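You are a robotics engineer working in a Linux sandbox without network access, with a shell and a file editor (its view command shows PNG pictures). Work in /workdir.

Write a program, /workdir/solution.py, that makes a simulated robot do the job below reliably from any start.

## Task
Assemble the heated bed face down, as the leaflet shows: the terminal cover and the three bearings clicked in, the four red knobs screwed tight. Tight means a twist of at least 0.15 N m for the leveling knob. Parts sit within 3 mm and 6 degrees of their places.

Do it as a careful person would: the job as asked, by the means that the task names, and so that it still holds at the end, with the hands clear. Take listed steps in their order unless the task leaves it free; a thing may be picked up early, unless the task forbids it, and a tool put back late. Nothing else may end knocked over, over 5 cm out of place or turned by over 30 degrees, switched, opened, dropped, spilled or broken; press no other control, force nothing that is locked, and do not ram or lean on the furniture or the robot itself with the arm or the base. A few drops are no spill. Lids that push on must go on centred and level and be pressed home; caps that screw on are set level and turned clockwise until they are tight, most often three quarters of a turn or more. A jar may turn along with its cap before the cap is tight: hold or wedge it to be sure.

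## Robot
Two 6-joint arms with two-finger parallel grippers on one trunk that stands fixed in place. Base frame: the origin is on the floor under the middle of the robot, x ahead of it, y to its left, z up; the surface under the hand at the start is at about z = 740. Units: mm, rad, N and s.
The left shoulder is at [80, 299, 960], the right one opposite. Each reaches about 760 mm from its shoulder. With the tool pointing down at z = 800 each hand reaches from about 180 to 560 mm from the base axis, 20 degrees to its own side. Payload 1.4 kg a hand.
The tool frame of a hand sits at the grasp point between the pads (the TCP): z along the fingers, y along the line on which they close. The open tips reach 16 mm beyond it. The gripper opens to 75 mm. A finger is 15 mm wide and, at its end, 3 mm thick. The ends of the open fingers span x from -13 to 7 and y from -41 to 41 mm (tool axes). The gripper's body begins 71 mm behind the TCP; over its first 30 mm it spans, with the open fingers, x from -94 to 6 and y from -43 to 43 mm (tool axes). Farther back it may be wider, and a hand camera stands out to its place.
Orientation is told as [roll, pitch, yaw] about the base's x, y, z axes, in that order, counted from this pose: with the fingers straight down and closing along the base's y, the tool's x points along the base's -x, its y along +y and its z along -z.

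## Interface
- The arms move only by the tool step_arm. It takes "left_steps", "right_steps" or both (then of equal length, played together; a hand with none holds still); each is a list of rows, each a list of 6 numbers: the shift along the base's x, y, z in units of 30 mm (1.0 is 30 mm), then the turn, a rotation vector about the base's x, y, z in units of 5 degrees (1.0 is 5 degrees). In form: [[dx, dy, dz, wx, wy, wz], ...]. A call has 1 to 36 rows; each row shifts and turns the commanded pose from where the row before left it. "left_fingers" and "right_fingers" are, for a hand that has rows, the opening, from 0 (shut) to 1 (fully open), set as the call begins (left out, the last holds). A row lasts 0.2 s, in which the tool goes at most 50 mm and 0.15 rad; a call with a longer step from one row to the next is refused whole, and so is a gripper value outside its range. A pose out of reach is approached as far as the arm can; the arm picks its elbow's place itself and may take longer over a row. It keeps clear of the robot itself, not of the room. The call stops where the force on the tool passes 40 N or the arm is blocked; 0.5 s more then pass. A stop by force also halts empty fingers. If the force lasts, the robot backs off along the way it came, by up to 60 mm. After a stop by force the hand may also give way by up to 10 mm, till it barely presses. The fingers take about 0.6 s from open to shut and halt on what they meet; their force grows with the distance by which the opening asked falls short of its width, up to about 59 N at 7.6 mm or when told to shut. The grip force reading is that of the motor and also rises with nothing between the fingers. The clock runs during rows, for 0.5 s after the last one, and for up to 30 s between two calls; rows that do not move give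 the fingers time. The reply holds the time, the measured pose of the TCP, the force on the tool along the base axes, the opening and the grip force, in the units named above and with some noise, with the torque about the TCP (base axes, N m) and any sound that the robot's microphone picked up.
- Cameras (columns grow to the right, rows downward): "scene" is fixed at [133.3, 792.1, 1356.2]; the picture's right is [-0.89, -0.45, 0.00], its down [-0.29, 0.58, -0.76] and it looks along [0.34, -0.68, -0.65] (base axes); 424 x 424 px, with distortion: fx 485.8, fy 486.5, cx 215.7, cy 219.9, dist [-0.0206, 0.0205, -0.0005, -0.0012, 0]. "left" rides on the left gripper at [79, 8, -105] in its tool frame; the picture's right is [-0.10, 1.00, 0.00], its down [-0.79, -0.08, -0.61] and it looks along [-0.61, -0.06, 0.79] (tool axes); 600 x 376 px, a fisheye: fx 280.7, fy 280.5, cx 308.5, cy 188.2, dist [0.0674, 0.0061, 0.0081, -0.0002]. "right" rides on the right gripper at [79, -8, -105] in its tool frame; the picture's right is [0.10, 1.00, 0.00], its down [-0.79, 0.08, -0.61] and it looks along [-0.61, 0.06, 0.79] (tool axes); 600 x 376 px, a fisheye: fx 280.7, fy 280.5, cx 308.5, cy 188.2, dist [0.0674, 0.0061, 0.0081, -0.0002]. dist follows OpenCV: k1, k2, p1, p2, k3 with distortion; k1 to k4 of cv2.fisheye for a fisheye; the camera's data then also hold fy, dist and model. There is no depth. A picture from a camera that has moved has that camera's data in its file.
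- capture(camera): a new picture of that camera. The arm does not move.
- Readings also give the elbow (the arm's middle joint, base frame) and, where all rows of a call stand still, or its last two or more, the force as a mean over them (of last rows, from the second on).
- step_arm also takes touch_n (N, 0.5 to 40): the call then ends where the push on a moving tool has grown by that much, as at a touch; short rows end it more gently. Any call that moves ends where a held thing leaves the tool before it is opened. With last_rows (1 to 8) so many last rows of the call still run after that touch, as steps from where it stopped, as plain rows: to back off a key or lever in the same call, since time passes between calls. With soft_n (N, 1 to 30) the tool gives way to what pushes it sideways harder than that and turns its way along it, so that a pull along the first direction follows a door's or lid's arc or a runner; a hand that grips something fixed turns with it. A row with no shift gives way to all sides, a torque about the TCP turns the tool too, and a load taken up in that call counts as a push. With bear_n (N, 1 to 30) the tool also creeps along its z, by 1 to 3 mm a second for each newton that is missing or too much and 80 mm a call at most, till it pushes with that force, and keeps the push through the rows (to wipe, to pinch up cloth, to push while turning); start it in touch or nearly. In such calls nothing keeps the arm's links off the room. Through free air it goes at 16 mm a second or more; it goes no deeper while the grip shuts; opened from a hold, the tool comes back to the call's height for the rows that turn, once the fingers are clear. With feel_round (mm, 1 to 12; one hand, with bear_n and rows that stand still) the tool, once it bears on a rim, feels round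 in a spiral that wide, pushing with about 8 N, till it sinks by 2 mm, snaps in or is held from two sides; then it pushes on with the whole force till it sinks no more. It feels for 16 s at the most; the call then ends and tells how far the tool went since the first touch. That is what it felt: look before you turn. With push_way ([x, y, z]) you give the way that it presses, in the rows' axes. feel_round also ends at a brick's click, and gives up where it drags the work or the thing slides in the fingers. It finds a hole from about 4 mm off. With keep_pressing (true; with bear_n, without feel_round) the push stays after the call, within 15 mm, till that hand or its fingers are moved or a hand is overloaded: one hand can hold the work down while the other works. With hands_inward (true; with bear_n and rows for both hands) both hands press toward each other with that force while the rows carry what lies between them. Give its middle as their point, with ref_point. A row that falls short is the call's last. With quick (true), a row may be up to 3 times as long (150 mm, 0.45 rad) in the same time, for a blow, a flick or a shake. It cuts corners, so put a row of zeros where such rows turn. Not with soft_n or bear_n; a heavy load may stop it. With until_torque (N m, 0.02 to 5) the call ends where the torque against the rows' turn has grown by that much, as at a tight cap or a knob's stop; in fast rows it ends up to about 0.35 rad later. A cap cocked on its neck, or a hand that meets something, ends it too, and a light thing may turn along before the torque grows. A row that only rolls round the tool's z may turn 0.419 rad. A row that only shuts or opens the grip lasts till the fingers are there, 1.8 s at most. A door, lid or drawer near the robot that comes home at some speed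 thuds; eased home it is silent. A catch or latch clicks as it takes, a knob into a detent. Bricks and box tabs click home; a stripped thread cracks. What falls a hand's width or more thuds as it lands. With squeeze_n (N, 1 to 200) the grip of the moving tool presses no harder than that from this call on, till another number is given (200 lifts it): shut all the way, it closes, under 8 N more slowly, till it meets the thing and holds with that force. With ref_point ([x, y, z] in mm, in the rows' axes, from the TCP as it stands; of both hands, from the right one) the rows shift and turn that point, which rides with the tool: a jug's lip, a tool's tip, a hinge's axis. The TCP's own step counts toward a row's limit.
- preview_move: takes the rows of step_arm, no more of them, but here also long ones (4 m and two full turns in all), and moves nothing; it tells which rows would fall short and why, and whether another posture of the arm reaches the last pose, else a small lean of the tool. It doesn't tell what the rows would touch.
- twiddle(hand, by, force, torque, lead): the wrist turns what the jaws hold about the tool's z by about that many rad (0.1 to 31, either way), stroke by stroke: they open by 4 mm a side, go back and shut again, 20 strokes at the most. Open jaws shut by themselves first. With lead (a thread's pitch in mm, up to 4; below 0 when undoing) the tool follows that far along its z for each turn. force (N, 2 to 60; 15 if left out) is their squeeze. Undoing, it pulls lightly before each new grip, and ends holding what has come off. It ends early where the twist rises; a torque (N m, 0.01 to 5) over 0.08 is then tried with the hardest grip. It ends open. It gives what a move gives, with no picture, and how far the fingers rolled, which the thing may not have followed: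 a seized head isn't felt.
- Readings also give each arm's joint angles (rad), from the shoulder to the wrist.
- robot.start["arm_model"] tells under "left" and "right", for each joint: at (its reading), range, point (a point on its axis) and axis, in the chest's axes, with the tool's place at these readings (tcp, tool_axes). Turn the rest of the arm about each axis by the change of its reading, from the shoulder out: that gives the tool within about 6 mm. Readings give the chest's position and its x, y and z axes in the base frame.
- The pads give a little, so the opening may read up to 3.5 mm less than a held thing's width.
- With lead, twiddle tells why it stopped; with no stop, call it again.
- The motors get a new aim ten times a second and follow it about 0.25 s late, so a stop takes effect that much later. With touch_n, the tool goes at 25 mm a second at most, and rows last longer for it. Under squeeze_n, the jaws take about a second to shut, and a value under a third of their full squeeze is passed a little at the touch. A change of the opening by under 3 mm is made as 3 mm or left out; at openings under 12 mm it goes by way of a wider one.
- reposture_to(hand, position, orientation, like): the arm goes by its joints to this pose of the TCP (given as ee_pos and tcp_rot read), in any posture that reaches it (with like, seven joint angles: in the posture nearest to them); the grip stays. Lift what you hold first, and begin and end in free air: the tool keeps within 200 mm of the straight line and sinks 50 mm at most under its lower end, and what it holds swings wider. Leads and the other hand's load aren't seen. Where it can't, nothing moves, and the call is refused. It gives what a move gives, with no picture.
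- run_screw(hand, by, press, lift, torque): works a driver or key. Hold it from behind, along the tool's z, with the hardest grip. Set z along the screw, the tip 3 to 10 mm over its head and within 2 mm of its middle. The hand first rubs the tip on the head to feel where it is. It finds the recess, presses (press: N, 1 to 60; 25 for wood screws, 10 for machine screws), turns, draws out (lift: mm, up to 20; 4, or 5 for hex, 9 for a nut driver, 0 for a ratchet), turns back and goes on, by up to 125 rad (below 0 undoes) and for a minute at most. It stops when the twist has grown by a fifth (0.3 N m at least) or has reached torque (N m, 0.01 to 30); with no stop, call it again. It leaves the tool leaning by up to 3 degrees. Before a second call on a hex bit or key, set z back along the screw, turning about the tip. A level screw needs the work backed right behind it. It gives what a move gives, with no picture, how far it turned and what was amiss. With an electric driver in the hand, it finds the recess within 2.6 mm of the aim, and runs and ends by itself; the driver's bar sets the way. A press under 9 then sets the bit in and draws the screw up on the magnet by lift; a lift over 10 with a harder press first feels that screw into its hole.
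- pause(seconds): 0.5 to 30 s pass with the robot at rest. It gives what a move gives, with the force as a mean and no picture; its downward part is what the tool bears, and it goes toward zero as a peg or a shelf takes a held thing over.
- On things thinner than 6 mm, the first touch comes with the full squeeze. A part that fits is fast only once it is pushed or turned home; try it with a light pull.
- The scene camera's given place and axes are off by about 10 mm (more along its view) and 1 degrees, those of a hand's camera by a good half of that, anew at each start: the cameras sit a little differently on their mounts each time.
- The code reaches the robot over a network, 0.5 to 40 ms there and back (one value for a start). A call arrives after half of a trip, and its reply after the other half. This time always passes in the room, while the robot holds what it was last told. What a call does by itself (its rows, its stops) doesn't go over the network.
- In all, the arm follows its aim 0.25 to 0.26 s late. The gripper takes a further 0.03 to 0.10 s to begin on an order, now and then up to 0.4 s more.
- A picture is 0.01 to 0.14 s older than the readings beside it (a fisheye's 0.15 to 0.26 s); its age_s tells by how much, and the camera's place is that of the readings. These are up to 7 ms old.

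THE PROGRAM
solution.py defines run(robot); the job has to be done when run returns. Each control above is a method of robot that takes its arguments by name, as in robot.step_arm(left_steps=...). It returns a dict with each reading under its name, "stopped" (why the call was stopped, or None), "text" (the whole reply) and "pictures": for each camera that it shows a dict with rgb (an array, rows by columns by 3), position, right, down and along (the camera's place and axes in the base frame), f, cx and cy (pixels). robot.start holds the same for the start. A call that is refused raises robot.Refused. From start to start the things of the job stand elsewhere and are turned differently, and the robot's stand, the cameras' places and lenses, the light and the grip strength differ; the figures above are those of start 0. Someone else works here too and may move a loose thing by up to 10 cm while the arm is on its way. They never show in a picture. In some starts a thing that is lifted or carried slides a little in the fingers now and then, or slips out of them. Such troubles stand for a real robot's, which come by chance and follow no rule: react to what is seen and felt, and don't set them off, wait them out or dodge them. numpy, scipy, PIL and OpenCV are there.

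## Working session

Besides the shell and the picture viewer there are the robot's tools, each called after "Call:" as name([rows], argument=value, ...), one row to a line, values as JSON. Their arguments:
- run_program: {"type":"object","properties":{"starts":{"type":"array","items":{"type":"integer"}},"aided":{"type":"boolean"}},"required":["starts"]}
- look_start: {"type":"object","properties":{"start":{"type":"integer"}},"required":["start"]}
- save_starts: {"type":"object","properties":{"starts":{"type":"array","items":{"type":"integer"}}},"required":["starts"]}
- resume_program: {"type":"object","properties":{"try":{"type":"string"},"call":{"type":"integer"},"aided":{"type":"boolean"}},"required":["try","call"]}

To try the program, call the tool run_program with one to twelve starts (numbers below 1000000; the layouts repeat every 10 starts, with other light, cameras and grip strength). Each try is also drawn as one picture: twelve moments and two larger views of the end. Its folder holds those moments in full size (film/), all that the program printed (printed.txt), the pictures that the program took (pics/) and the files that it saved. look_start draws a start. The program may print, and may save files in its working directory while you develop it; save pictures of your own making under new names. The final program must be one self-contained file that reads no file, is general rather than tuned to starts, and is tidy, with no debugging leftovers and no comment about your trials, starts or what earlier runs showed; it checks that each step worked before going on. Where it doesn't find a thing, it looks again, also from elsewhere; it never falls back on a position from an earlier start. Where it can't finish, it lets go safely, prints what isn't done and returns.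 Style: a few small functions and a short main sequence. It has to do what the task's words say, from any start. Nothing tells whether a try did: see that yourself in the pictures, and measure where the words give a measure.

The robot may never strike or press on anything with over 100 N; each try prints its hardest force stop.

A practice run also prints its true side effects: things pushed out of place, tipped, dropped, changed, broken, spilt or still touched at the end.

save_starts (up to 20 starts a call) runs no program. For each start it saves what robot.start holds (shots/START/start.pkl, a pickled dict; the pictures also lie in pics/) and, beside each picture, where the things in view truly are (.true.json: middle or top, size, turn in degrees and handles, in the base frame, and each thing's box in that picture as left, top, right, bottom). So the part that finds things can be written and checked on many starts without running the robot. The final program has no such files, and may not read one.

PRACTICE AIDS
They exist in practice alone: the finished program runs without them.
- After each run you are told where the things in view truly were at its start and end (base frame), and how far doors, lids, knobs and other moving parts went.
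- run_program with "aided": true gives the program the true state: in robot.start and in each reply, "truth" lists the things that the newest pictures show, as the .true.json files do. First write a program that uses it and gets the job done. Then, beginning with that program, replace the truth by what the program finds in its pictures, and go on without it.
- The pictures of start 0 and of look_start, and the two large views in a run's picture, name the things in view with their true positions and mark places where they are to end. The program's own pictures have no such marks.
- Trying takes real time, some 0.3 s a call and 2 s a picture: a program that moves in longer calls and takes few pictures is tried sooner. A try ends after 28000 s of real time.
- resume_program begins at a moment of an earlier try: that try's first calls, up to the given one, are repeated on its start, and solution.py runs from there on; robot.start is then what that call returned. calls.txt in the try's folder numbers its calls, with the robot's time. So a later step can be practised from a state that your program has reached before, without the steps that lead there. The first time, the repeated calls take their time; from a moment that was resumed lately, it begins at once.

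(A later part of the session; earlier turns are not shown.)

View /workdir/v/a.png

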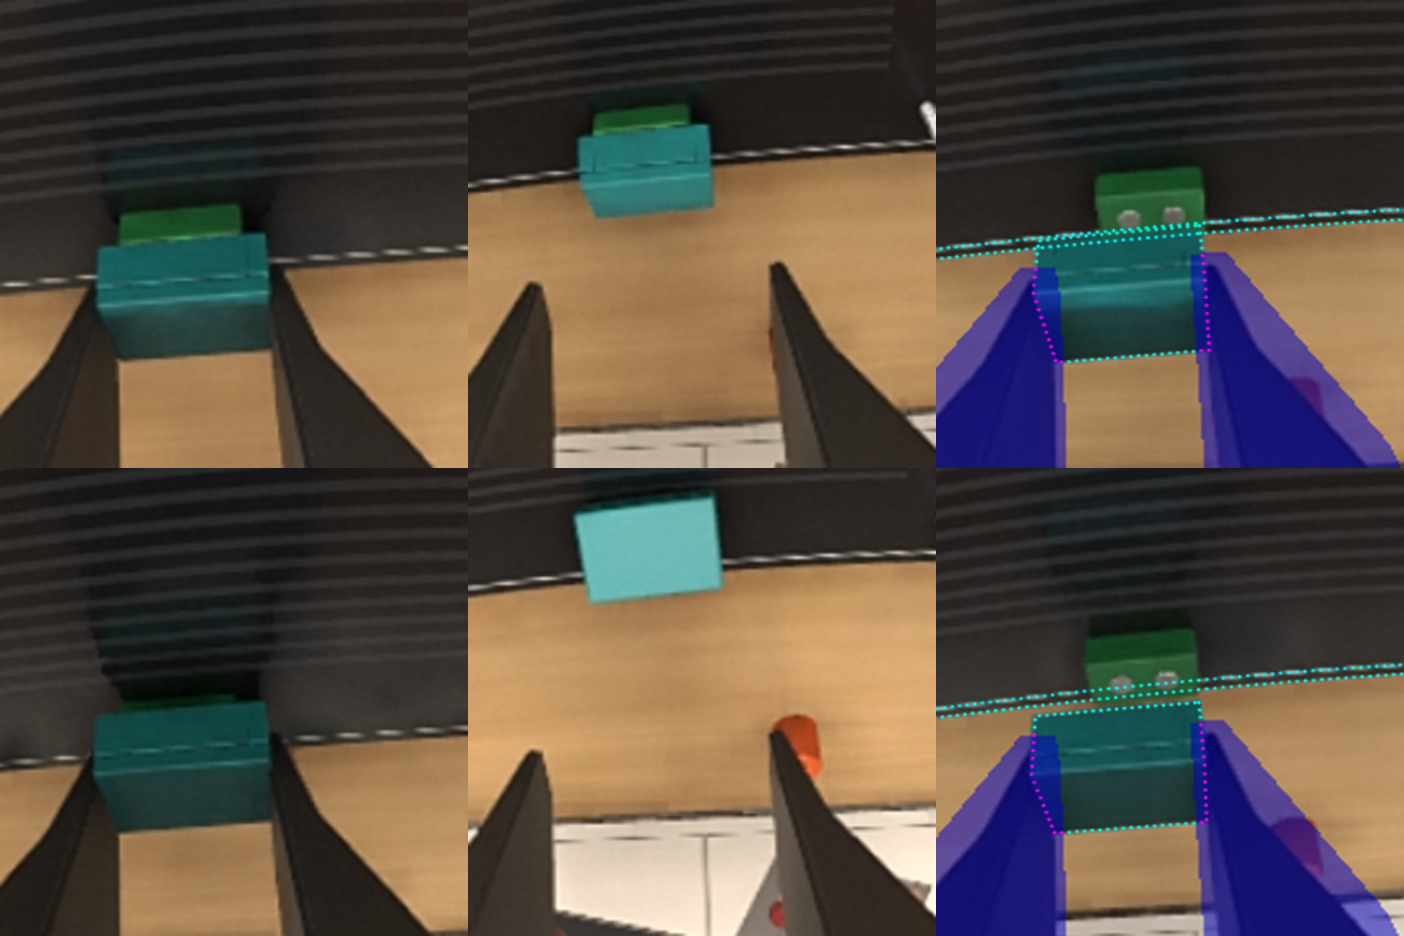

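```bash
cd /workdir && ls && wc -l p*.py rig.py dbg.py harness.py
```

```text
__pycache__
crops.py
d_calib.py
dbg.py
dev.py
ex.py
harness.py
last.sh
lay.py
mont.py
p1_base.py
p2_vision.py
p3_things.py
p4_calib.py
p5_hands.py
pics
rig.py
runs
sh.py
shots
sol.py
solution.py
start0
t1.py
t10.py
t11.py
t12.py
t13.py
t14.py
t15.py
t16.py
t17.py
t18.py
t19.py
t2.py
t3.py
t4.py
t5.py
t6.py
t7.py
t8.py
t9.py
v
vis.py
  265 p1_base.py
  200 p2_vision.py
  149 p3_things.py
   60 p4_calib.py
    9 p5_hands.py
   84 rig.py
   37 dbg.py
   25 harness.py
  829 total
```

```bash
cd /workdir && cat p1_base.py p5_hands.py
```

```text
"""Assemble the heated bed face down, in the order of the leaflet.

Each arm is first calibrated against the bed with its hand camera. Every part is
then found by colour, measured by fitting its outline, and set by eye and feel.
Frames are 4x4 matrices in the base frame; lengths are in mm, angles in rad.
"""
import itertools

import cv2
import numpy as np
from scipy.optimize import least_squares
from scipy.spatial import ConvexHull
from scipy.spatial.transform import Rotation

TABLE = 740.0
DEG = np.pi / 180


class Trouble(Exception):
    """A step did not work."""


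# ---------------------------------------------------------------- frames

def frame(at=(0, 0, 0), turn=(0, 0, 0)):
    m = np.eye(4)
    m[:3, :3], m[:3, 3] = cv2.Rodrigues(np.array(turn, float))[0], at
    return m


def spin(axis, angle):
    return frame(turn=np.eye(3)[axis] * angle)


def lifted(m, height):
    return frame((0, 0, height)) @ m


def apply(m, points):
    return np.asarray(points, float) @ m[:3, :3].T + m[:3, 3]


def gap(a, b):
    """Shift and turn, in base axes, that lead from frame a to frame b."""
    return np.r_[b[:3, 3] - a[:3, 3], Rotation.from_matrix(b[:3, :3] @ a[:3, :3].T).as_rotvec()]


def moved(m, step):
    return frame(m[:3, 3] + step[:3], step[3:]) @ frame(-m[:3, 3]) @ m


def heading(m):
    return np.arctan2(m[1, 0], m[0, 0])


def wrap(angle, period=2 * np.pi):
    return (angle + period / 2) % period - period / 2


inv, norm = np.linalg.inv, np.linalg.norm
DOWN = spin(1, np.pi)


# ---------------------------------------------------------------- kinematics

LINKS = [(2, (0, 0, 0), 0), (1, (20, 0, 0), 0), (1, (0, 0, 264), -np.pi / 2),
         (1, (245, 0, 60), -np.pi / 2), (0, (0, 0, -74), 0), (2, (0, 0, 0), 0)]
FLANGE = frame((-44, 0, -166.3)) @ DOWN
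LOWEST = np.array([-2.4, -1.45, 0.55, -1.47, -1.47, -2.0])
HIGHEST = np.array([2.4, 1.95, 2.95, 1.47, 1.47, 2.0])
FRICTION = np.array([6, 21, 15, 13, 11, 11]) * 1e-3      # lag of a moving joint
WRIST_LAG = np.array([0, 0, 0, 0.8, 0.6, 0.6])           # in rows
BREAKAWAY = np.array([11, 26, 20, 17, 14, 12]) * 1e-3    # a pulse moves a joint from here on,
RESPONSE = np.array([0.8, 1.3, 1.3, 0.9, 0.85, 0.85])   # by this share of the rest,
JERK = np.array([2.5, 4.5, 5, 2.5, 1.5, 1.5]) * 1e-3     # with this scatter
BACKLASH = np.array([1.1, 0, 0, 0.3, 0.3, 0.3]) * 1e-3
SAG = 1 + np.array([0, 7, 4, 1.5, -6.5, 0]) * 1e-3      # true angle for each radian read
LEAN = np.array([0, -0.0143])                          # of the trunk, about x and y


def chain(base, joints):
    """Frames of the six joints and of the tool."""
    frames = [frame(base)]
    for (axis, offset, zero), angle in zip(LINKS, joints):
        frames.append(frames[-1] @ frame(offset, np.eye(3)[axis] * (angle + zero)))
    return frames[1:] + [frames[-1] @ FLANGE]


def jacobian(base, joints, point):
    frames = chain(base, joints)
    axes = np.array([m[:3, link[0]] for m, link in zip(frames, LINKS)])
    return np.vstack([np.cross(axes, [point - m[:3, 3] for m in frames[:6]]).T, axes.T])


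def inverse(tool):
    """Joint angles for a tool frame; the elbow stays straight where it is too far."""
    wrist = tool @ inv(FLANGE)
    swing = np.arctan2(wrist[1, 3], wrist[0, 3])
    wrist = spin(2, -swing) @ wrist
    pitch, lean = np.arctan2(wrist[0, 2], wrist[2, 2]), -np.arcsin(wrist[1, 2])
    roll = heading(spin(0, -lean) @ spin(1, -pitch) @ wrist)
    out, up = wrist[0, 3] - 20 + 74 * np.sin(pitch), wrist[2, 3] + 74 * np.cos(pitch)
    upper, fore = 264, np.hypot(245, 60)
    bend = np.arccos(np.clip((out ** 2 + up ** 2 - upper ** 2 - fore ** 2) / (2 * upper * fore), -1, 1))
    shoulder = np.arctan2(out, up) - np.arctan2(fore * np.sin(bend), upper + fore * np.cos(bend))
    elbow = bend + np.arctan2(60, 245)
    return np.array([swing, shoulder, elbow, pitch + np.pi - shoulder - elbow, lean, roll])


def margin(joints):
    """How far the joints are inside their range."""
    return min((joints - LOWEST).min(), (HIGHEST - joints).min())


# ---------------------------------------------------------------- the arm

class Arm:
    """One arm, steered joint by joint so that friction can be allowed for."""

    def __init__(self, robot, name):
        self.robot, self.name, self.side = robot, name, 1 if name == "left" else -1
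        self.base = np.array([60, 300.0 * self.side, 960])
        picture = robot.start["pictures"][name]
        axes = np.array([picture["right"], picture["down"], picture["along"]]).T
        given = frame(picture["position"], Rotation.from_matrix(axes).as_rotvec())
        self.mount = inv(self.read_tool(robot.start)) @ given
        self.errors = np.zeros(17)            # joint zeros, base shift and lean, camera shift and turn
        self.joints = self.aim = self.read_joints(robot.start)
        self.way, self.balance = np.zeros(6), 1
        self.take(robot.start)

    def read_tool(self, reply):
        turn = Rotation.from_euler("xyz", reply[self.name + "_tcp_rot"]).as_rotvec()
        return frame(reply[self.name + "_ee_pos"], turn) @ DOWN

    def read_joints(self, reply):
        q, tool = reply[self.name + "_joint angles"], self.read_tool(reply)
        joints = np.array([-self.side * q[0], q[1], q[3], q[4], self.side * (q[5] - np.pi / 2), self.side * q[6]])
        scale = np.array([4, 4, 4, 1500, 1500, 1500])
        jac = scale[:, None] * jacobian(self.base, joints, tool[:3, 3])
        miss = scale * gap(chain(self.base, joints)[-1], tool)
        return joints + np.linalg.solve(jac.T @ jac + np.eye(6) * 1500 ** 2, jac.T @ miss)

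    def take(self, reply):
        joints = self.read_joints(reply)
        self.went, self.joints, self.reply = joints - self.joints, joints, reply
        self.way = np.clip(self.way + self.went / 0.004, -1, 1)
        self.width = reply[self.name + "_width"]
        return reply

    def stand(self, errors):
        return frame(self.base + errors[6:9], (*LEAN + errors[9:11], 0))

    def tool(self, joints=None, way=None, errors=None):
        """Where the tool truly is at these readings."""
        joints = self.joints if joints is None else joints
        way = self.way if way is None else way
        errors = self.errors if errors is None else errors
        return self.stand(errors) @ chain((0, 0, 0), joints * SAG + errors[:6] - BACKLASH * way)[-1]

    def eye(self, errors=None):
        """The camera in the tool frame."""
        errors = self.errors if errors is None else errors
        return frame(errors[11:14]) @ self.mount @ frame(turn=errors[14:])

    def solve(self, tool):
        return (inverse(inv(self.stand(self.errors)) @ tool) - self.errors[:6]) / SAG

    def play(self, aims, opening=None, **options):
        """Send the motors through these joint angles, a row or more each."""
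        rows = []
        for aim in aims:
            for count in itertools.count(1):
                tools = [chain(self.base, joints)[-1] for joints in np.linspace(self.aim, aim, count + 1)]
                steps = np.array([gap(*pair) for pair in zip(tools, tools[1:])])
                if max(norm(steps[:, :3], axis=1).max() / 48, norm(steps[:, 3:], axis=1).max() / 0.145,
                       abs(aim - self.aim).max() / count / 0.25) < 1:
                    break
            rows += (steps / np.repeat([30, 5 * DEG], 3)).tolist()
            self.aim = aim
        if opening is not None:
            options[self.name + "_fingers"] = float(np.clip(opening / 75, 0, 1))
        before = self.joints
        for first in range(0, len(rows), 36):
            reply = self.take(self.robot.step_arm(**{self.name + "_steps": rows[first:first + 36]}, **options))
            if reply["stopped"]:
                self.rest()
                break
        self.went = self.joints - before
        return reply

    def rest(self):
        """Tell the motors to stay where they are."""
        self.take(self.robot.reposture_to(hand=self.name, position=self.reply[self.name + "_ee_pos"],
                                          orientation=self.reply[self.name + "_tcp_rot"]))
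        self.aim = self.joints - self.went

    def follow(self, path, opening=None):
        """Go through these joint angles in free air, leading each joint by its friction and lag."""
        path = np.array([self.joints, *path, path[-1], path[-1]])
        ahead = np.diff(path, axis=0)
        going = abs(path - path[0]).max(0) > 0.002
        way, aims = np.zeros(6), []
        for k in range(len(ahead) - 1):
            way = np.where(going & (abs(ahead[k]) > 1e-4), np.sign(ahead[k]), way)
            aims.append(path[k + 1] + FRICTION * way + WRIST_LAG * ahead[k + 1])
        reply = self.play(aims + [aims[-1], path[-1]], opening)
        if not reply["stopped"]:
            self.aim = self.aim - 0.3 * going * np.clip(path[-1] - self.joints, -0.03, 0.03)
        return reply

    def nudge(self, step):
        """Shift joints a little by a short pulse, and leave them at rest."""
        goal = self.joints + step
        pulse = self.joints + np.sign(step) * BREAKAWAY + step / RESPONSE
        self.play([pulse, pulse, goal])
        self.aim = self.aim - 0.002 * np.sign(step) * (self.went * step < 0.3 * step ** 2)

    def line(self, tool, pace=15, opening=None):
        """Go straight to a tool frame, by about pace mm a row."""
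        here = self.tool(way=0)
        step = gap(here, tool)
        count = int(max(norm(step[:3]), norm(step[3:]) * 300) / pace) + 1
        path = [self.solve(moved(here, step * k / count)) for k in range(1, count + 1)]
        return self.follow(path, opening)

    def travel(self, tool, height=110, opening=None):
        """Go to a tool frame by the joints, with the grasp point at least this far over the table."""
        here = self.tool(way=0)
        up, over = (lifted(m, max(TABLE + height - m[2, 3], 0)) for m in (here, tool))
        path = []
        for start, end, pace in ((here, up, 0.06), (up, over, 0.1), (over, tool, 0.06)):
            start, end = self.solve(start), self.solve(end)
            for joints in np.linspace(start, end, int(abs(end - start).max() / pace) + 2)[1:]:
                sag = min(self.tool(start)[2, 3], self.tool(end)[2, 3]) - self.tool(joints)[2, 3]
                path.append(self.solve(lifted(self.tool(joints, 0), sag)) if sag > 2 else joints)
        return self.follow(path, opening)

    def settle(self, tool, point=(0, 0, 0), within=0.5, lever=50, rise=1.0):
        """Creep to a tool frame, judged at a point of the tool, with as few joints as will do."""
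        weight, goal = np.array([1, 1, rise, lever, lever, lever]), tool @ frame(point)
        for _ in range(12):
            here = self.tool() @ frame(point)
            miss = weight * gap(here, goal)
            if norm(miss) < within:
                break
            jac = weight[:, None] * jacobian(self.base, self.joints, here[:3, 3])
            step = fewest_joints(jac, miss)
            if not step.any():
                break
            self.nudge(step + 0.5 * np.sign(step) * BACKLASH * (1 - np.sign(step) * self.way))
        return norm(weight * gap(self.tool() @ frame(point), goal))


def fewest_joints(jac, miss):
    """The joint step that leaves the least miss, given that each joint moved adds its scatter."""
    best, least = np.zeros(6), miss @ miss
    for use in map(np.array, itertools.product((False, True), repeat=6)):
        part = jac[:, use]
        step = np.linalg.solve(part.T @ part + np.eye(use.sum()) * 200, part.T @ miss)
        cost = norm(part @ step - miss) ** 2 + 0.4 * norm(part * JERK[use]) ** 2
        if cost < least:
            best, least = np.zeros(6), cost
            best[use] = step
    return best
# ---------------------------------------------------------------- handling

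PAD = np.array([-0.5, 0, 9])          # the point of the tool that is set on a thing's middle
STIFFNESS = np.array([80, 80, 80, 10, 10, 10]) * 1e3       # N mm for a radian


def hand(point, yaw, tilt):
    """The tool with its pads at the point, the fingers pointing tilt from the vertical toward yaw."""
    return frame(point) @ spin(2, yaw) @ spin(1, -tilt) @ DOWN @ frame(-PAD)
```

```bash
cd /workdir && cat p2_vision.py p3_things.py
```

```text
# ---------------------------------------------------------------- pictures

FINGER = np.array([(5, 0, 16), (5, 3.5, 16), (-3, 0, 16), (-13, 0, 0), (7, 8, -15), (7, 22, -42),
                   (7, 24, -62), (7, 0, -62), (-60, 0, -62)], float)
TIPS = np.array([(4.1, -40.45, 16), (4.1, 40.45, 16)])
WOOD = np.array([195, 155, 107])
TINTS = {"dull": (-1, 0, 1), "rough": (-1, 0, 1), "line": (0, 0, 1), "red": (1, -1.3, 0),
         "teal": (-1, 1, 0), "lime": (-0.5, 1, -0.5)}


class View:
    """A picture of a hand camera, with the arm's state when it was taken."""

    def __init__(self, arm):
        picture = arm.robot.capture(camera=arm.name)["pictures"][arm.name]
        self.rgb = picture["rgb"].astype(np.float32)
        self.focal = np.array([picture["f"], picture["fy"]])
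        self.centre, self.dist = np.array([picture["cx"], picture["cy"]]), picture["dist"]
        self.arm, self.joints, self.way, self.width = arm, arm.joints, arm.way, arm.width
        self.refresh()
        red, green, blue = self.rgb[::4, ::4].reshape(-1, 3).T
        wood = (red > 110) & (red < 250) & (green > 0.68 * red) & (green < 0.95 * red) & (blue < 0.8 * green)
        if wood.mean() > 0.05:
            arm.balance = np.float32(WOOD / np.median([red[wood], green[wood], blue[wood]], axis=1))
        self.rgb *= arm.balance

    def refresh(self):
        """Place the camera by the arm's calibration, and mark what the gripper hides."""
        self.tool = self.arm.tool(self.joints, self.way)
        self.camera = self.tool @ self.arm.eye()
        hidden = np.zeros(self.rgb.shape[:2], np.uint8)
        for side in (-1, 1):
            finger = (FINGER + (0, self.width / 2, 0)) * (1, side, 1)
            corners = self.project(apply(inv(self.arm.eye()), finger))
            cv2.fillConvexPoly(hidden, cv2.convexHull(corners.round().astype(np.int32)), 1)
        hidden[int(corners[6, 1]) + 8:, 100:520] = 1
        self.hidden = cv2.dilate(hidden, np.ones((7, 7), np.uint8))
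        self.hidden[[0, 1, 2, -3, -2, -1]] = self.hidden[:, [0, 1, 2, -3, -2, -1]] = 1

    def bend(self, angle):
        return angle * np.polyval([*self.dist[::-1], 1], angle ** 2)

    def project(self, points):
        """Pixels of points in the camera's frame."""
        radius = norm(points[..., :2], axis=-1, keepdims=True) + 1e-9
        return self.focal * points[..., :2] / radius * self.bend(np.arctan2(radius, points[..., 2:])) + self.centre

    def pixels(self, points):
        return self.project(apply(inv(self.camera), points))

    def on_plane(self, pixels, height):
        """Where the lines of sight through these pixels cross a level plane."""
        flat = (np.asarray(pixels, float) - self.centre) / self.focal
        radius = norm(flat, axis=-1, keepdims=True) + 1e-9
        angles = np.linspace(0, 1.4, 500)
        angle = np.interp(radius, self.bend(angles), angles)
        rays = np.concatenate([flat / radius * np.sin(angle), np.cos(angle)], -1) @ self.camera[:3, :3].T
        return self.camera[:3, 3] + rays * (height - self.camera[2, 3]) / np.minimum(rays[..., 2:], -1e-3)

    def colours(self, pixels):
        return sample(self.rgb, pixels)

    def free(self, pixels):
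        return sample(self.hidden.astype(np.float32), pixels) < 0.01


def sample(image, pixels):
    spots = np.asarray(pixels, np.float32).reshape(-1, 2)
    padded = np.resize(spots, (len(spots) // 512 + 1, 512, 2))
    values = cv2.remap(image, padded, None, cv2.INTER_LINEAR, borderMode=cv2.BORDER_REPLICATE)
    return values.reshape(-1, *image.shape[2:])[:len(spots)].reshape(*np.shape(pixels)[:-1], *image.shape[2:])


def is_wood(rgb):
    red, green, blue = np.moveaxis(rgb, -1, 0)
    return (red > 75) & (red - blue > 0.27 * red) & (green > 0.64 * red) & (green < 0.95 * red)


def fingertips(views):
    """Pixels of the two open fingertips: the places that are dark in all these views."""
    red, tips = np.sort([view.rgb[120:205, :, 0] for view in views], axis=0)[-2], []
    for column in (228, 382):
        window = red[:, column - 28:column + 28]
        dark = np.percentile(window, 3)
        cover = np.clip((200 - window) / (200 - dark) * 1.6 - 0.3, 0, 1)
        width = cover.sum(1)
        row = len(width) - int(np.argmax(width[::-1] <= 3))
        if not 5 < row < 75:
            return None
        below = cover[row + 1:row + 4].sum(0)
        tips.append((column - 28 + below @ np.arange(56) / below.sum(),
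                     120 + row - (width[row] - 3) / (width[row] - width[row - 1])))
    return np.array(tips)


# ---------------------------------------------------------------- outlines
# An outline is a list of (segments, tint). Seen from the camera, each segment has
# the side that is stronger in that tint on its left; a "line" is a thin white line.

def ring(radius, height, count=24, at=(0, 0)):
    angles = np.arange(count) * 2 * np.pi / count
    return np.c_[at[0] + radius * np.cos(angles), at[1] + radius * np.sin(angles), np.full(count, height)]


def cylinder(radius, low, high, count=24, at=(0, 0)):
    return np.vstack([ring(radius, low, count, at), ring(radius, high, count, at)])


def block(length, width, low, high, at=(0, 0)):
    return np.array(list(itertools.product((at[0] - length / 2, at[0] + length / 2),
                                           (at[1] - width / 2, at[1] + width / 2), (low, high))), float)


def loop(corners):
    return np.stack([corners, np.roll(corners, -1, 0)], 1)


def silhouette(corners, eye):
    """The rim of a convex body."""
    along = corners.mean(0) - eye
    right = np.cross(along, (0.3, 0.1, 1))
    axes = np.array([right / norm(right), np.cross(right, along) / norm(right) / norm(along)])
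    flat = (corners - eye) @ axes.T / ((corners - eye) @ along)[:, None]
    return loop(corners[ConvexHull(flat).vertices])


def plate(corners, thickness, eye):
    """The rim of a flat plate: its lower edge where its side is in view, else its upper edge."""
    segments = loop(np.c_[corners, np.full(len(corners), thickness)])
    outward = np.cross(segments[:, 1] - segments[:, 0], (0, 0, 1))
    segments[((eye - segments[:, 0]) * outward).sum(1) > 0, :, 2] = 0
    return segments


def edge_points(view, seen, segments, spacing):
    """Points along segments, and their pixels and outward normals; seen is the thing in the camera."""
    ends = view.project(apply(seen, segments))
    reach = np.r_[0, np.cumsum(np.minimum(norm(ends[:, 1] - ends[:, 0], axis=1), 300) + 1e-6)]
    place = np.interp(np.arange(spacing / 2, reach[-1], spacing), reach, np.arange(len(reach)))
    start, run = segments[place.astype(int), 0], np.diff(segments, axis=1)[place.astype(int), 0]
    points = start + run * (place % 1)[:, None]
    pixels = view.project(apply(seen, points))
    ahead = view.project(apply(seen, points + run * 0.01)) - pixels
    return points, pixels, ahead[:, ::-1] * (-1, 1) / (norm(ahead, axis=1, keepdims=True) + 1e-12)


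def find_edges(view, pixels, normals, tint, reach):
    """How far along its normal each edge lies, and how strong it is."""
    steps = np.arange(-reach - 2, reach + 2.01, 0.5)
    spots = pixels[:, None] + steps[:, None] * normals[:, None]
    across = normals[:, None, ::-1] * (1, -1)
    profile = sum(view.colours(spots + k * across) for k in (-1, 0, 1)) @ TINTS[tint] / 3
    if tint == "line":
        strength = 2 * (profile[:, 3:-3] - np.maximum(profile[:, :-6], profile[:, 6:]))
    else:
        strength = profile[:, 1:-5] - profile[:, 5:-1]
    strength = strength * view.free(spots[:, 3:-3])
    steps, rows = steps[3:-3], np.arange(len(pixels))
    best = np.argmax((strength * (1 - 0.3 * (steps / (reach + 0.5)) ** 2))[:, 1:-1], 1) + 1
    before, peak, after = (strength[rows, best + k] for k in (-1, 0, 1))
    fine = np.clip(0.5 * (before - after) / np.minimum(before - 2 * peak + after, -1e-6), -1, 1)
    return steps[best] + 0.5 * fine, peak * ((before != 0) & (after != 0))


def fit(view, outline, guess, spread, reach):
    """Fit an outline to a picture, from a guess that is good to spread (in the thing's own axes).

    Returns the thing's frame and the share of its visible outline that was found.
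    """
    start, shift, share = inv(view.camera) @ guess, np.zeros(6), 0
    spread, probe = np.array(spread, float), np.repeat([0.1, 0.001], 3)
    reaches = [reach * 0.7 ** k for k in range(12) if reach * 0.7 ** k > 2.2] + [2, 2, 2]
    for reach in np.ceil(reaches):
        seen, found, visible = start @ frame(shift[:3], shift[3:]), [], 0
        for segments, tint in outline(inv(seen)[:3, 3]):
            if not len(segments) or tint == ("rough" if reach < 3 else "line"):
                continue
            points, pixels, normals = edge_points(view, seen, segments, 2 if reach < 4 else 4)
            free = view.free(pixels)
            if free.any():
                offset, strength = find_edges(view, pixels[free], normals[free], tint, reach)
                found.append(np.c_[points[free], pixels[free] + offset[:, None] * normals[free],
                                   normals[free]][strength > 16])
                visible += free.sum()
        found = np.vstack(found + [np.zeros((0, 7))])
        if len(found) < 8:
            return guess, 0

        def misses(x):
            pixels = view.project(apply(start @ frame(x[:3], x[3:]), found[:, :3]))
            return ((pixels - found[:, 3:5]) * found[:, 5:]).sum(1)

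        for scale in (reach / 2, reach / 3, reach / 5):
            miss = misses(shift)
            jac = np.array([misses(shift + step) - miss for step in np.diag(probe)]).T / probe
            weight = 1 / (1 + (miss / scale) ** 2) / max(reach / 2, 1) ** 2
            shift -= np.linalg.solve(jac.T * weight @ jac + np.diag(spread ** -2.0),
                                     jac.T * weight @ miss + shift / spread ** 2)
        share = (abs(misses(shift)) < 0.9).sum() / max(visible, 20)
    return guess @ frame(shift[:3], shift[3:]), share
# ---------------------------------------------------------------- the things
# Each thing's frame lies in the middle of its underside, as it stands on the table.

CORNERS = np.array([(1, 1), (-1, 1), (-1, -1), (1, -1)], float)
SCREWS, SCREW_TOP, BED_TOP = 75.33 * CORNERS, 46.0, 4.0
TERMINAL, HOLDERS, PLATE_TOP = (0, 75), [(-28.5, 36.5), (28.5, 36.5), (0, -36.5)], 2.5
ON_TABLE = (15, 15, 1, 0.005, 0.005, 0.3)


def level(x, y, yaw=0.0, height=0.0):
    return frame((x, y, TABLE + height), (0, 0, yaw))


def bed_outline(eye):
    """The far edges, the near sides (which mirror the table) and the white line near the rim."""
    rim, line = plate(90 * CORNERS, BED_TOP, eye), loop(np.c_[86.55 * CORNERS, np.full(4, BED_TOP)])
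    near = rim[:, 0, 2] == 0
    return [(rim[~near], "dull"), (rim[near] + (0, 0, 2), "rough"), (line + 0.03 * (line[:, ::-1] - line), "line")]


def carriage_rim():
    """The plate and its four round-ended arms."""
    angles = np.linspace(-40.4, 139.6, 9) * DEG
    quarter = np.vstack([(56, 38.15), SCREWS[0] + 9.25 * np.c_[np.cos(angles), np.sin(angles)], (41.5, 50.05)])
    return np.vstack([quarter, quarter[::-1] * (-1, 1), -quarter, quarter[::-1] * (1, -1)])


def carriage_outline(eye):
    return [(plate(carriage_rim(), PLATE_TOP, eye), "dull")]


def solid(corners, tint):
    return lambda eye: [(silhouette(corners, eye), tint)]


BODIES = {"cover": block(32, 22, 0, 14), "spacer": cylinder(8, 0, 18), "knob": cylinder(17.4, 0, 13),
          "bearing": cylinder(7.5, -22.5, 22.5)[:, [2, 0, 1]] + (0, 0, 7.5)}
OUTLINES = {"cover": solid(BODIES["cover"], "teal"), "spacer": solid(BODIES["spacer"], "red"),
            "knob": solid(BODIES["knob"], "red"), "bearing": solid(BODIES["bearing"], "dull"),
            "carriage": carriage_outline, "bed": bed_outline}


# ---------------------------------------------------------------- finding them

def colour_masks(rgb):
    red, green, blue = np.moveaxis(rgb, -1, 0)
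    reddish, greenish = red - 1.6 * green > 12, green - red > 25
    return {"knob": reddish & (green < 0.29 * red), "spacer": reddish & (green >= 0.29 * red),
            "cover": greenish & (blue > 0.72 * green), "terminal": greenish & (blue < 0.72 * green) & (red < 0.55 * green),
            "carriage": (green > red + 10) & (red > 0.55 * green) & (blue < 0.5 * green),
            "bearing": (red - blue < 0.25 * red) & (abs(green - red) < 25)}


def blobs(view, kind):
    """Patches of the kind's colour that lie on the table: their points at half the thing's height."""
    mask = (colour_masks(view.rgb)[kind] & (view.hidden == 0)).astype(np.uint8)
    mask = cv2.morphologyEx(cv2.morphologyEx(mask, cv2.MORPH_CLOSE, np.ones((3, 3))), cv2.MORPH_OPEN, np.ones((2, 2)))
    count, labels, stats, _ = cv2.connectedComponentsWithStats(mask)
    wood, found = is_wood(view.rgb), []
    for label in range(1, count):
        if 15 < stats[label, cv2.CC_STAT_AREA] < 9000:
            blob = (labels == label).astype(np.uint8)
            around = (cv2.dilate(blob, np.ones((11, 11))) > cv2.dilate(blob, np.ones((5, 5))))
            points = view.on_plane(np.argwhere(blob)[:, ::-1], TABLE + 8)
            distance = norm(points.mean(0) - view.camera[:3, 3])
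            size = np.sqrt(len(points)) * distance / view.focal[0]
            if distance < 750 and view.hidden[around].mean() < 0.15:
                found.append((points, size, wood[around].mean()))
    return found


SIZES = {"cover": (17, 36), "spacer": (11, 27), "knob": (20, 45), "bearing": (13, 34)}


def sight(view, kind):
    """Frames of the loose things of a kind that a picture shows, each with how well it fits."""
    found = []
    for points, size, wood in blobs(view, kind):
        if SIZES[kind][0] < size < SIZES[kind][1] and wood > 0.4:
            x, y, _ = points.mean(0)
            yaws = np.arange(0, 180, 30) * DEG if kind in ("cover", "bearing") else [0]
            reach = np.clip(1200 / norm(points.mean(0) - view.camera[:3, 3]), 3, 8)
            fits = [fit(view, OUTLINES[kind], level(x, y, yaw), ON_TABLE, reach) for yaw in yaws]
            found.append(max(fits, key=lambda pair: pair[1]))
    return [pair for pair in found if pair[1] > 0.6]


def sight_carriage(view):
    """The carriage, from its lime holders and the outline of its plate."""
    lime = [points for points, size, _ in blobs(view, "carriage") if size > 10]
    fits = [(None, 0)]
    for points in sorted(lime, key=len)[-2:]:
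        near = np.vstack([other for other in lime if norm(other.mean(0) - points.mean(0)) < 90])
        x, y, _ = (near.min(0) + near.max(0)) / 2
        fits += [fit(view, carriage_outline, level(x, y, yaw), ON_TABLE, 14) for yaw in np.arange(0, 90, 15) * DEG]
    place, share = max(fits, key=lambda pair: pair[1])
    if share < 0.5:
        return []
    holders = np.array([(x, y, 8) for x, y in HOLDERS])
    lime = [(view.colours(view.pixels(apply(place @ spin(2, k * np.pi / 2), holders))) @ TINTS["lime"]).sum()
            for k in range(4)]
    return [(place @ spin(2, np.argmax(lime) * np.pi / 2), share)]


def sight_bed(view):
    """The bed: a square that isn't wood with wood all round it, and the terminal on one side."""
    grid = np.stack(np.meshgrid(np.arange(150, 900, 5.0), np.arange(-600, 600, 5.0), [TABLE], indexing="ij"), -1)[:, :, 0]
    pixels = view.pixels(grid)
    free = view.free(pixels).astype(np.float32)
    wood = is_wood(view.colours(pixels)) * free
    best = (0, None)
    for yaw in np.arange(0, 90, 10) * DEG:
        spots = np.stack(np.meshgrid(*[np.arange(-170, 171, 5.0)] * 2, indexing="ij"), -1) @ spin(2, yaw)[:2, :2]
        inside, border = (np.float32(part / part.sum()) for part in
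                          (abs(spots).max(-1) < 85, abs(abs(spots).max(-1) - 107) < 12))
        score = cv2.filter2D(free - wood, -1, inside) + cv2.filter2D(wood, -1, border)
        x, y, _ = grid[np.unravel_index(score.argmax(), score.shape)]
        best = max(best, (score.max(), level(x, y, yaw)), key=lambda pair: pair[0])
    if best[0] < 1.35:
        return []
    place, share = fit(view, bed_outline, best[1], (20, 20, 20, 0.06, 0.06, 0.15), 12)
    top = block(12, 6, 10, 10, TERMINAL)
    green = [(view.colours(view.pixels(apply(place @ spin(2, k * np.pi / 2), top))) @ TINTS["teal"]).mean() for k in range(4)]
    return [(place @ spin(2, np.argmax(green) * np.pi / 2), share)] if share > 0.5 and max(green) > 20 else []


def survey(arm):
    """Pictures of the arm's half of the table."""
    views = []
    for swing, tilt, out, up in ((22, 0, 280, 200), (20, 10, 430, 200), (-10, 14, 470, 200),
                                 (-36, 14, 470, 200), (-42, 0, 300, 200), (-10, 0, 270, 200)):
        tool = frame(arm.base * (1, 1, 0)) @ spin(2, swing * DEG * arm.side) @ frame((out, 0, TABLE + up))
        arm.travel(tool @ spin(1, -tilt * DEG) @ DOWN, opening=75)
        views.append(View(arm))
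    return views


def gather(views, kind):
    """The things of a kind that these pictures show, the surest first."""
    seen = [(place, share * 400 / norm(place[:3, 3] - view.camera[:3, 3])) for view in views
            for place, share in (sight_carriage(view) if kind == "carriage" else sight(view, kind))]
    things = []
    for place, weight in sorted(seen, key=lambda pair: -pair[1]):
        same = [thing for thing in things if norm(thing[0][:2, 3] - place[:2, 3]) < 14]
        if same:
            same[0][1] += weight
        else:
            things.append([place, weight])
    return sorted(things, key=lambda thing: -thing[1])
```

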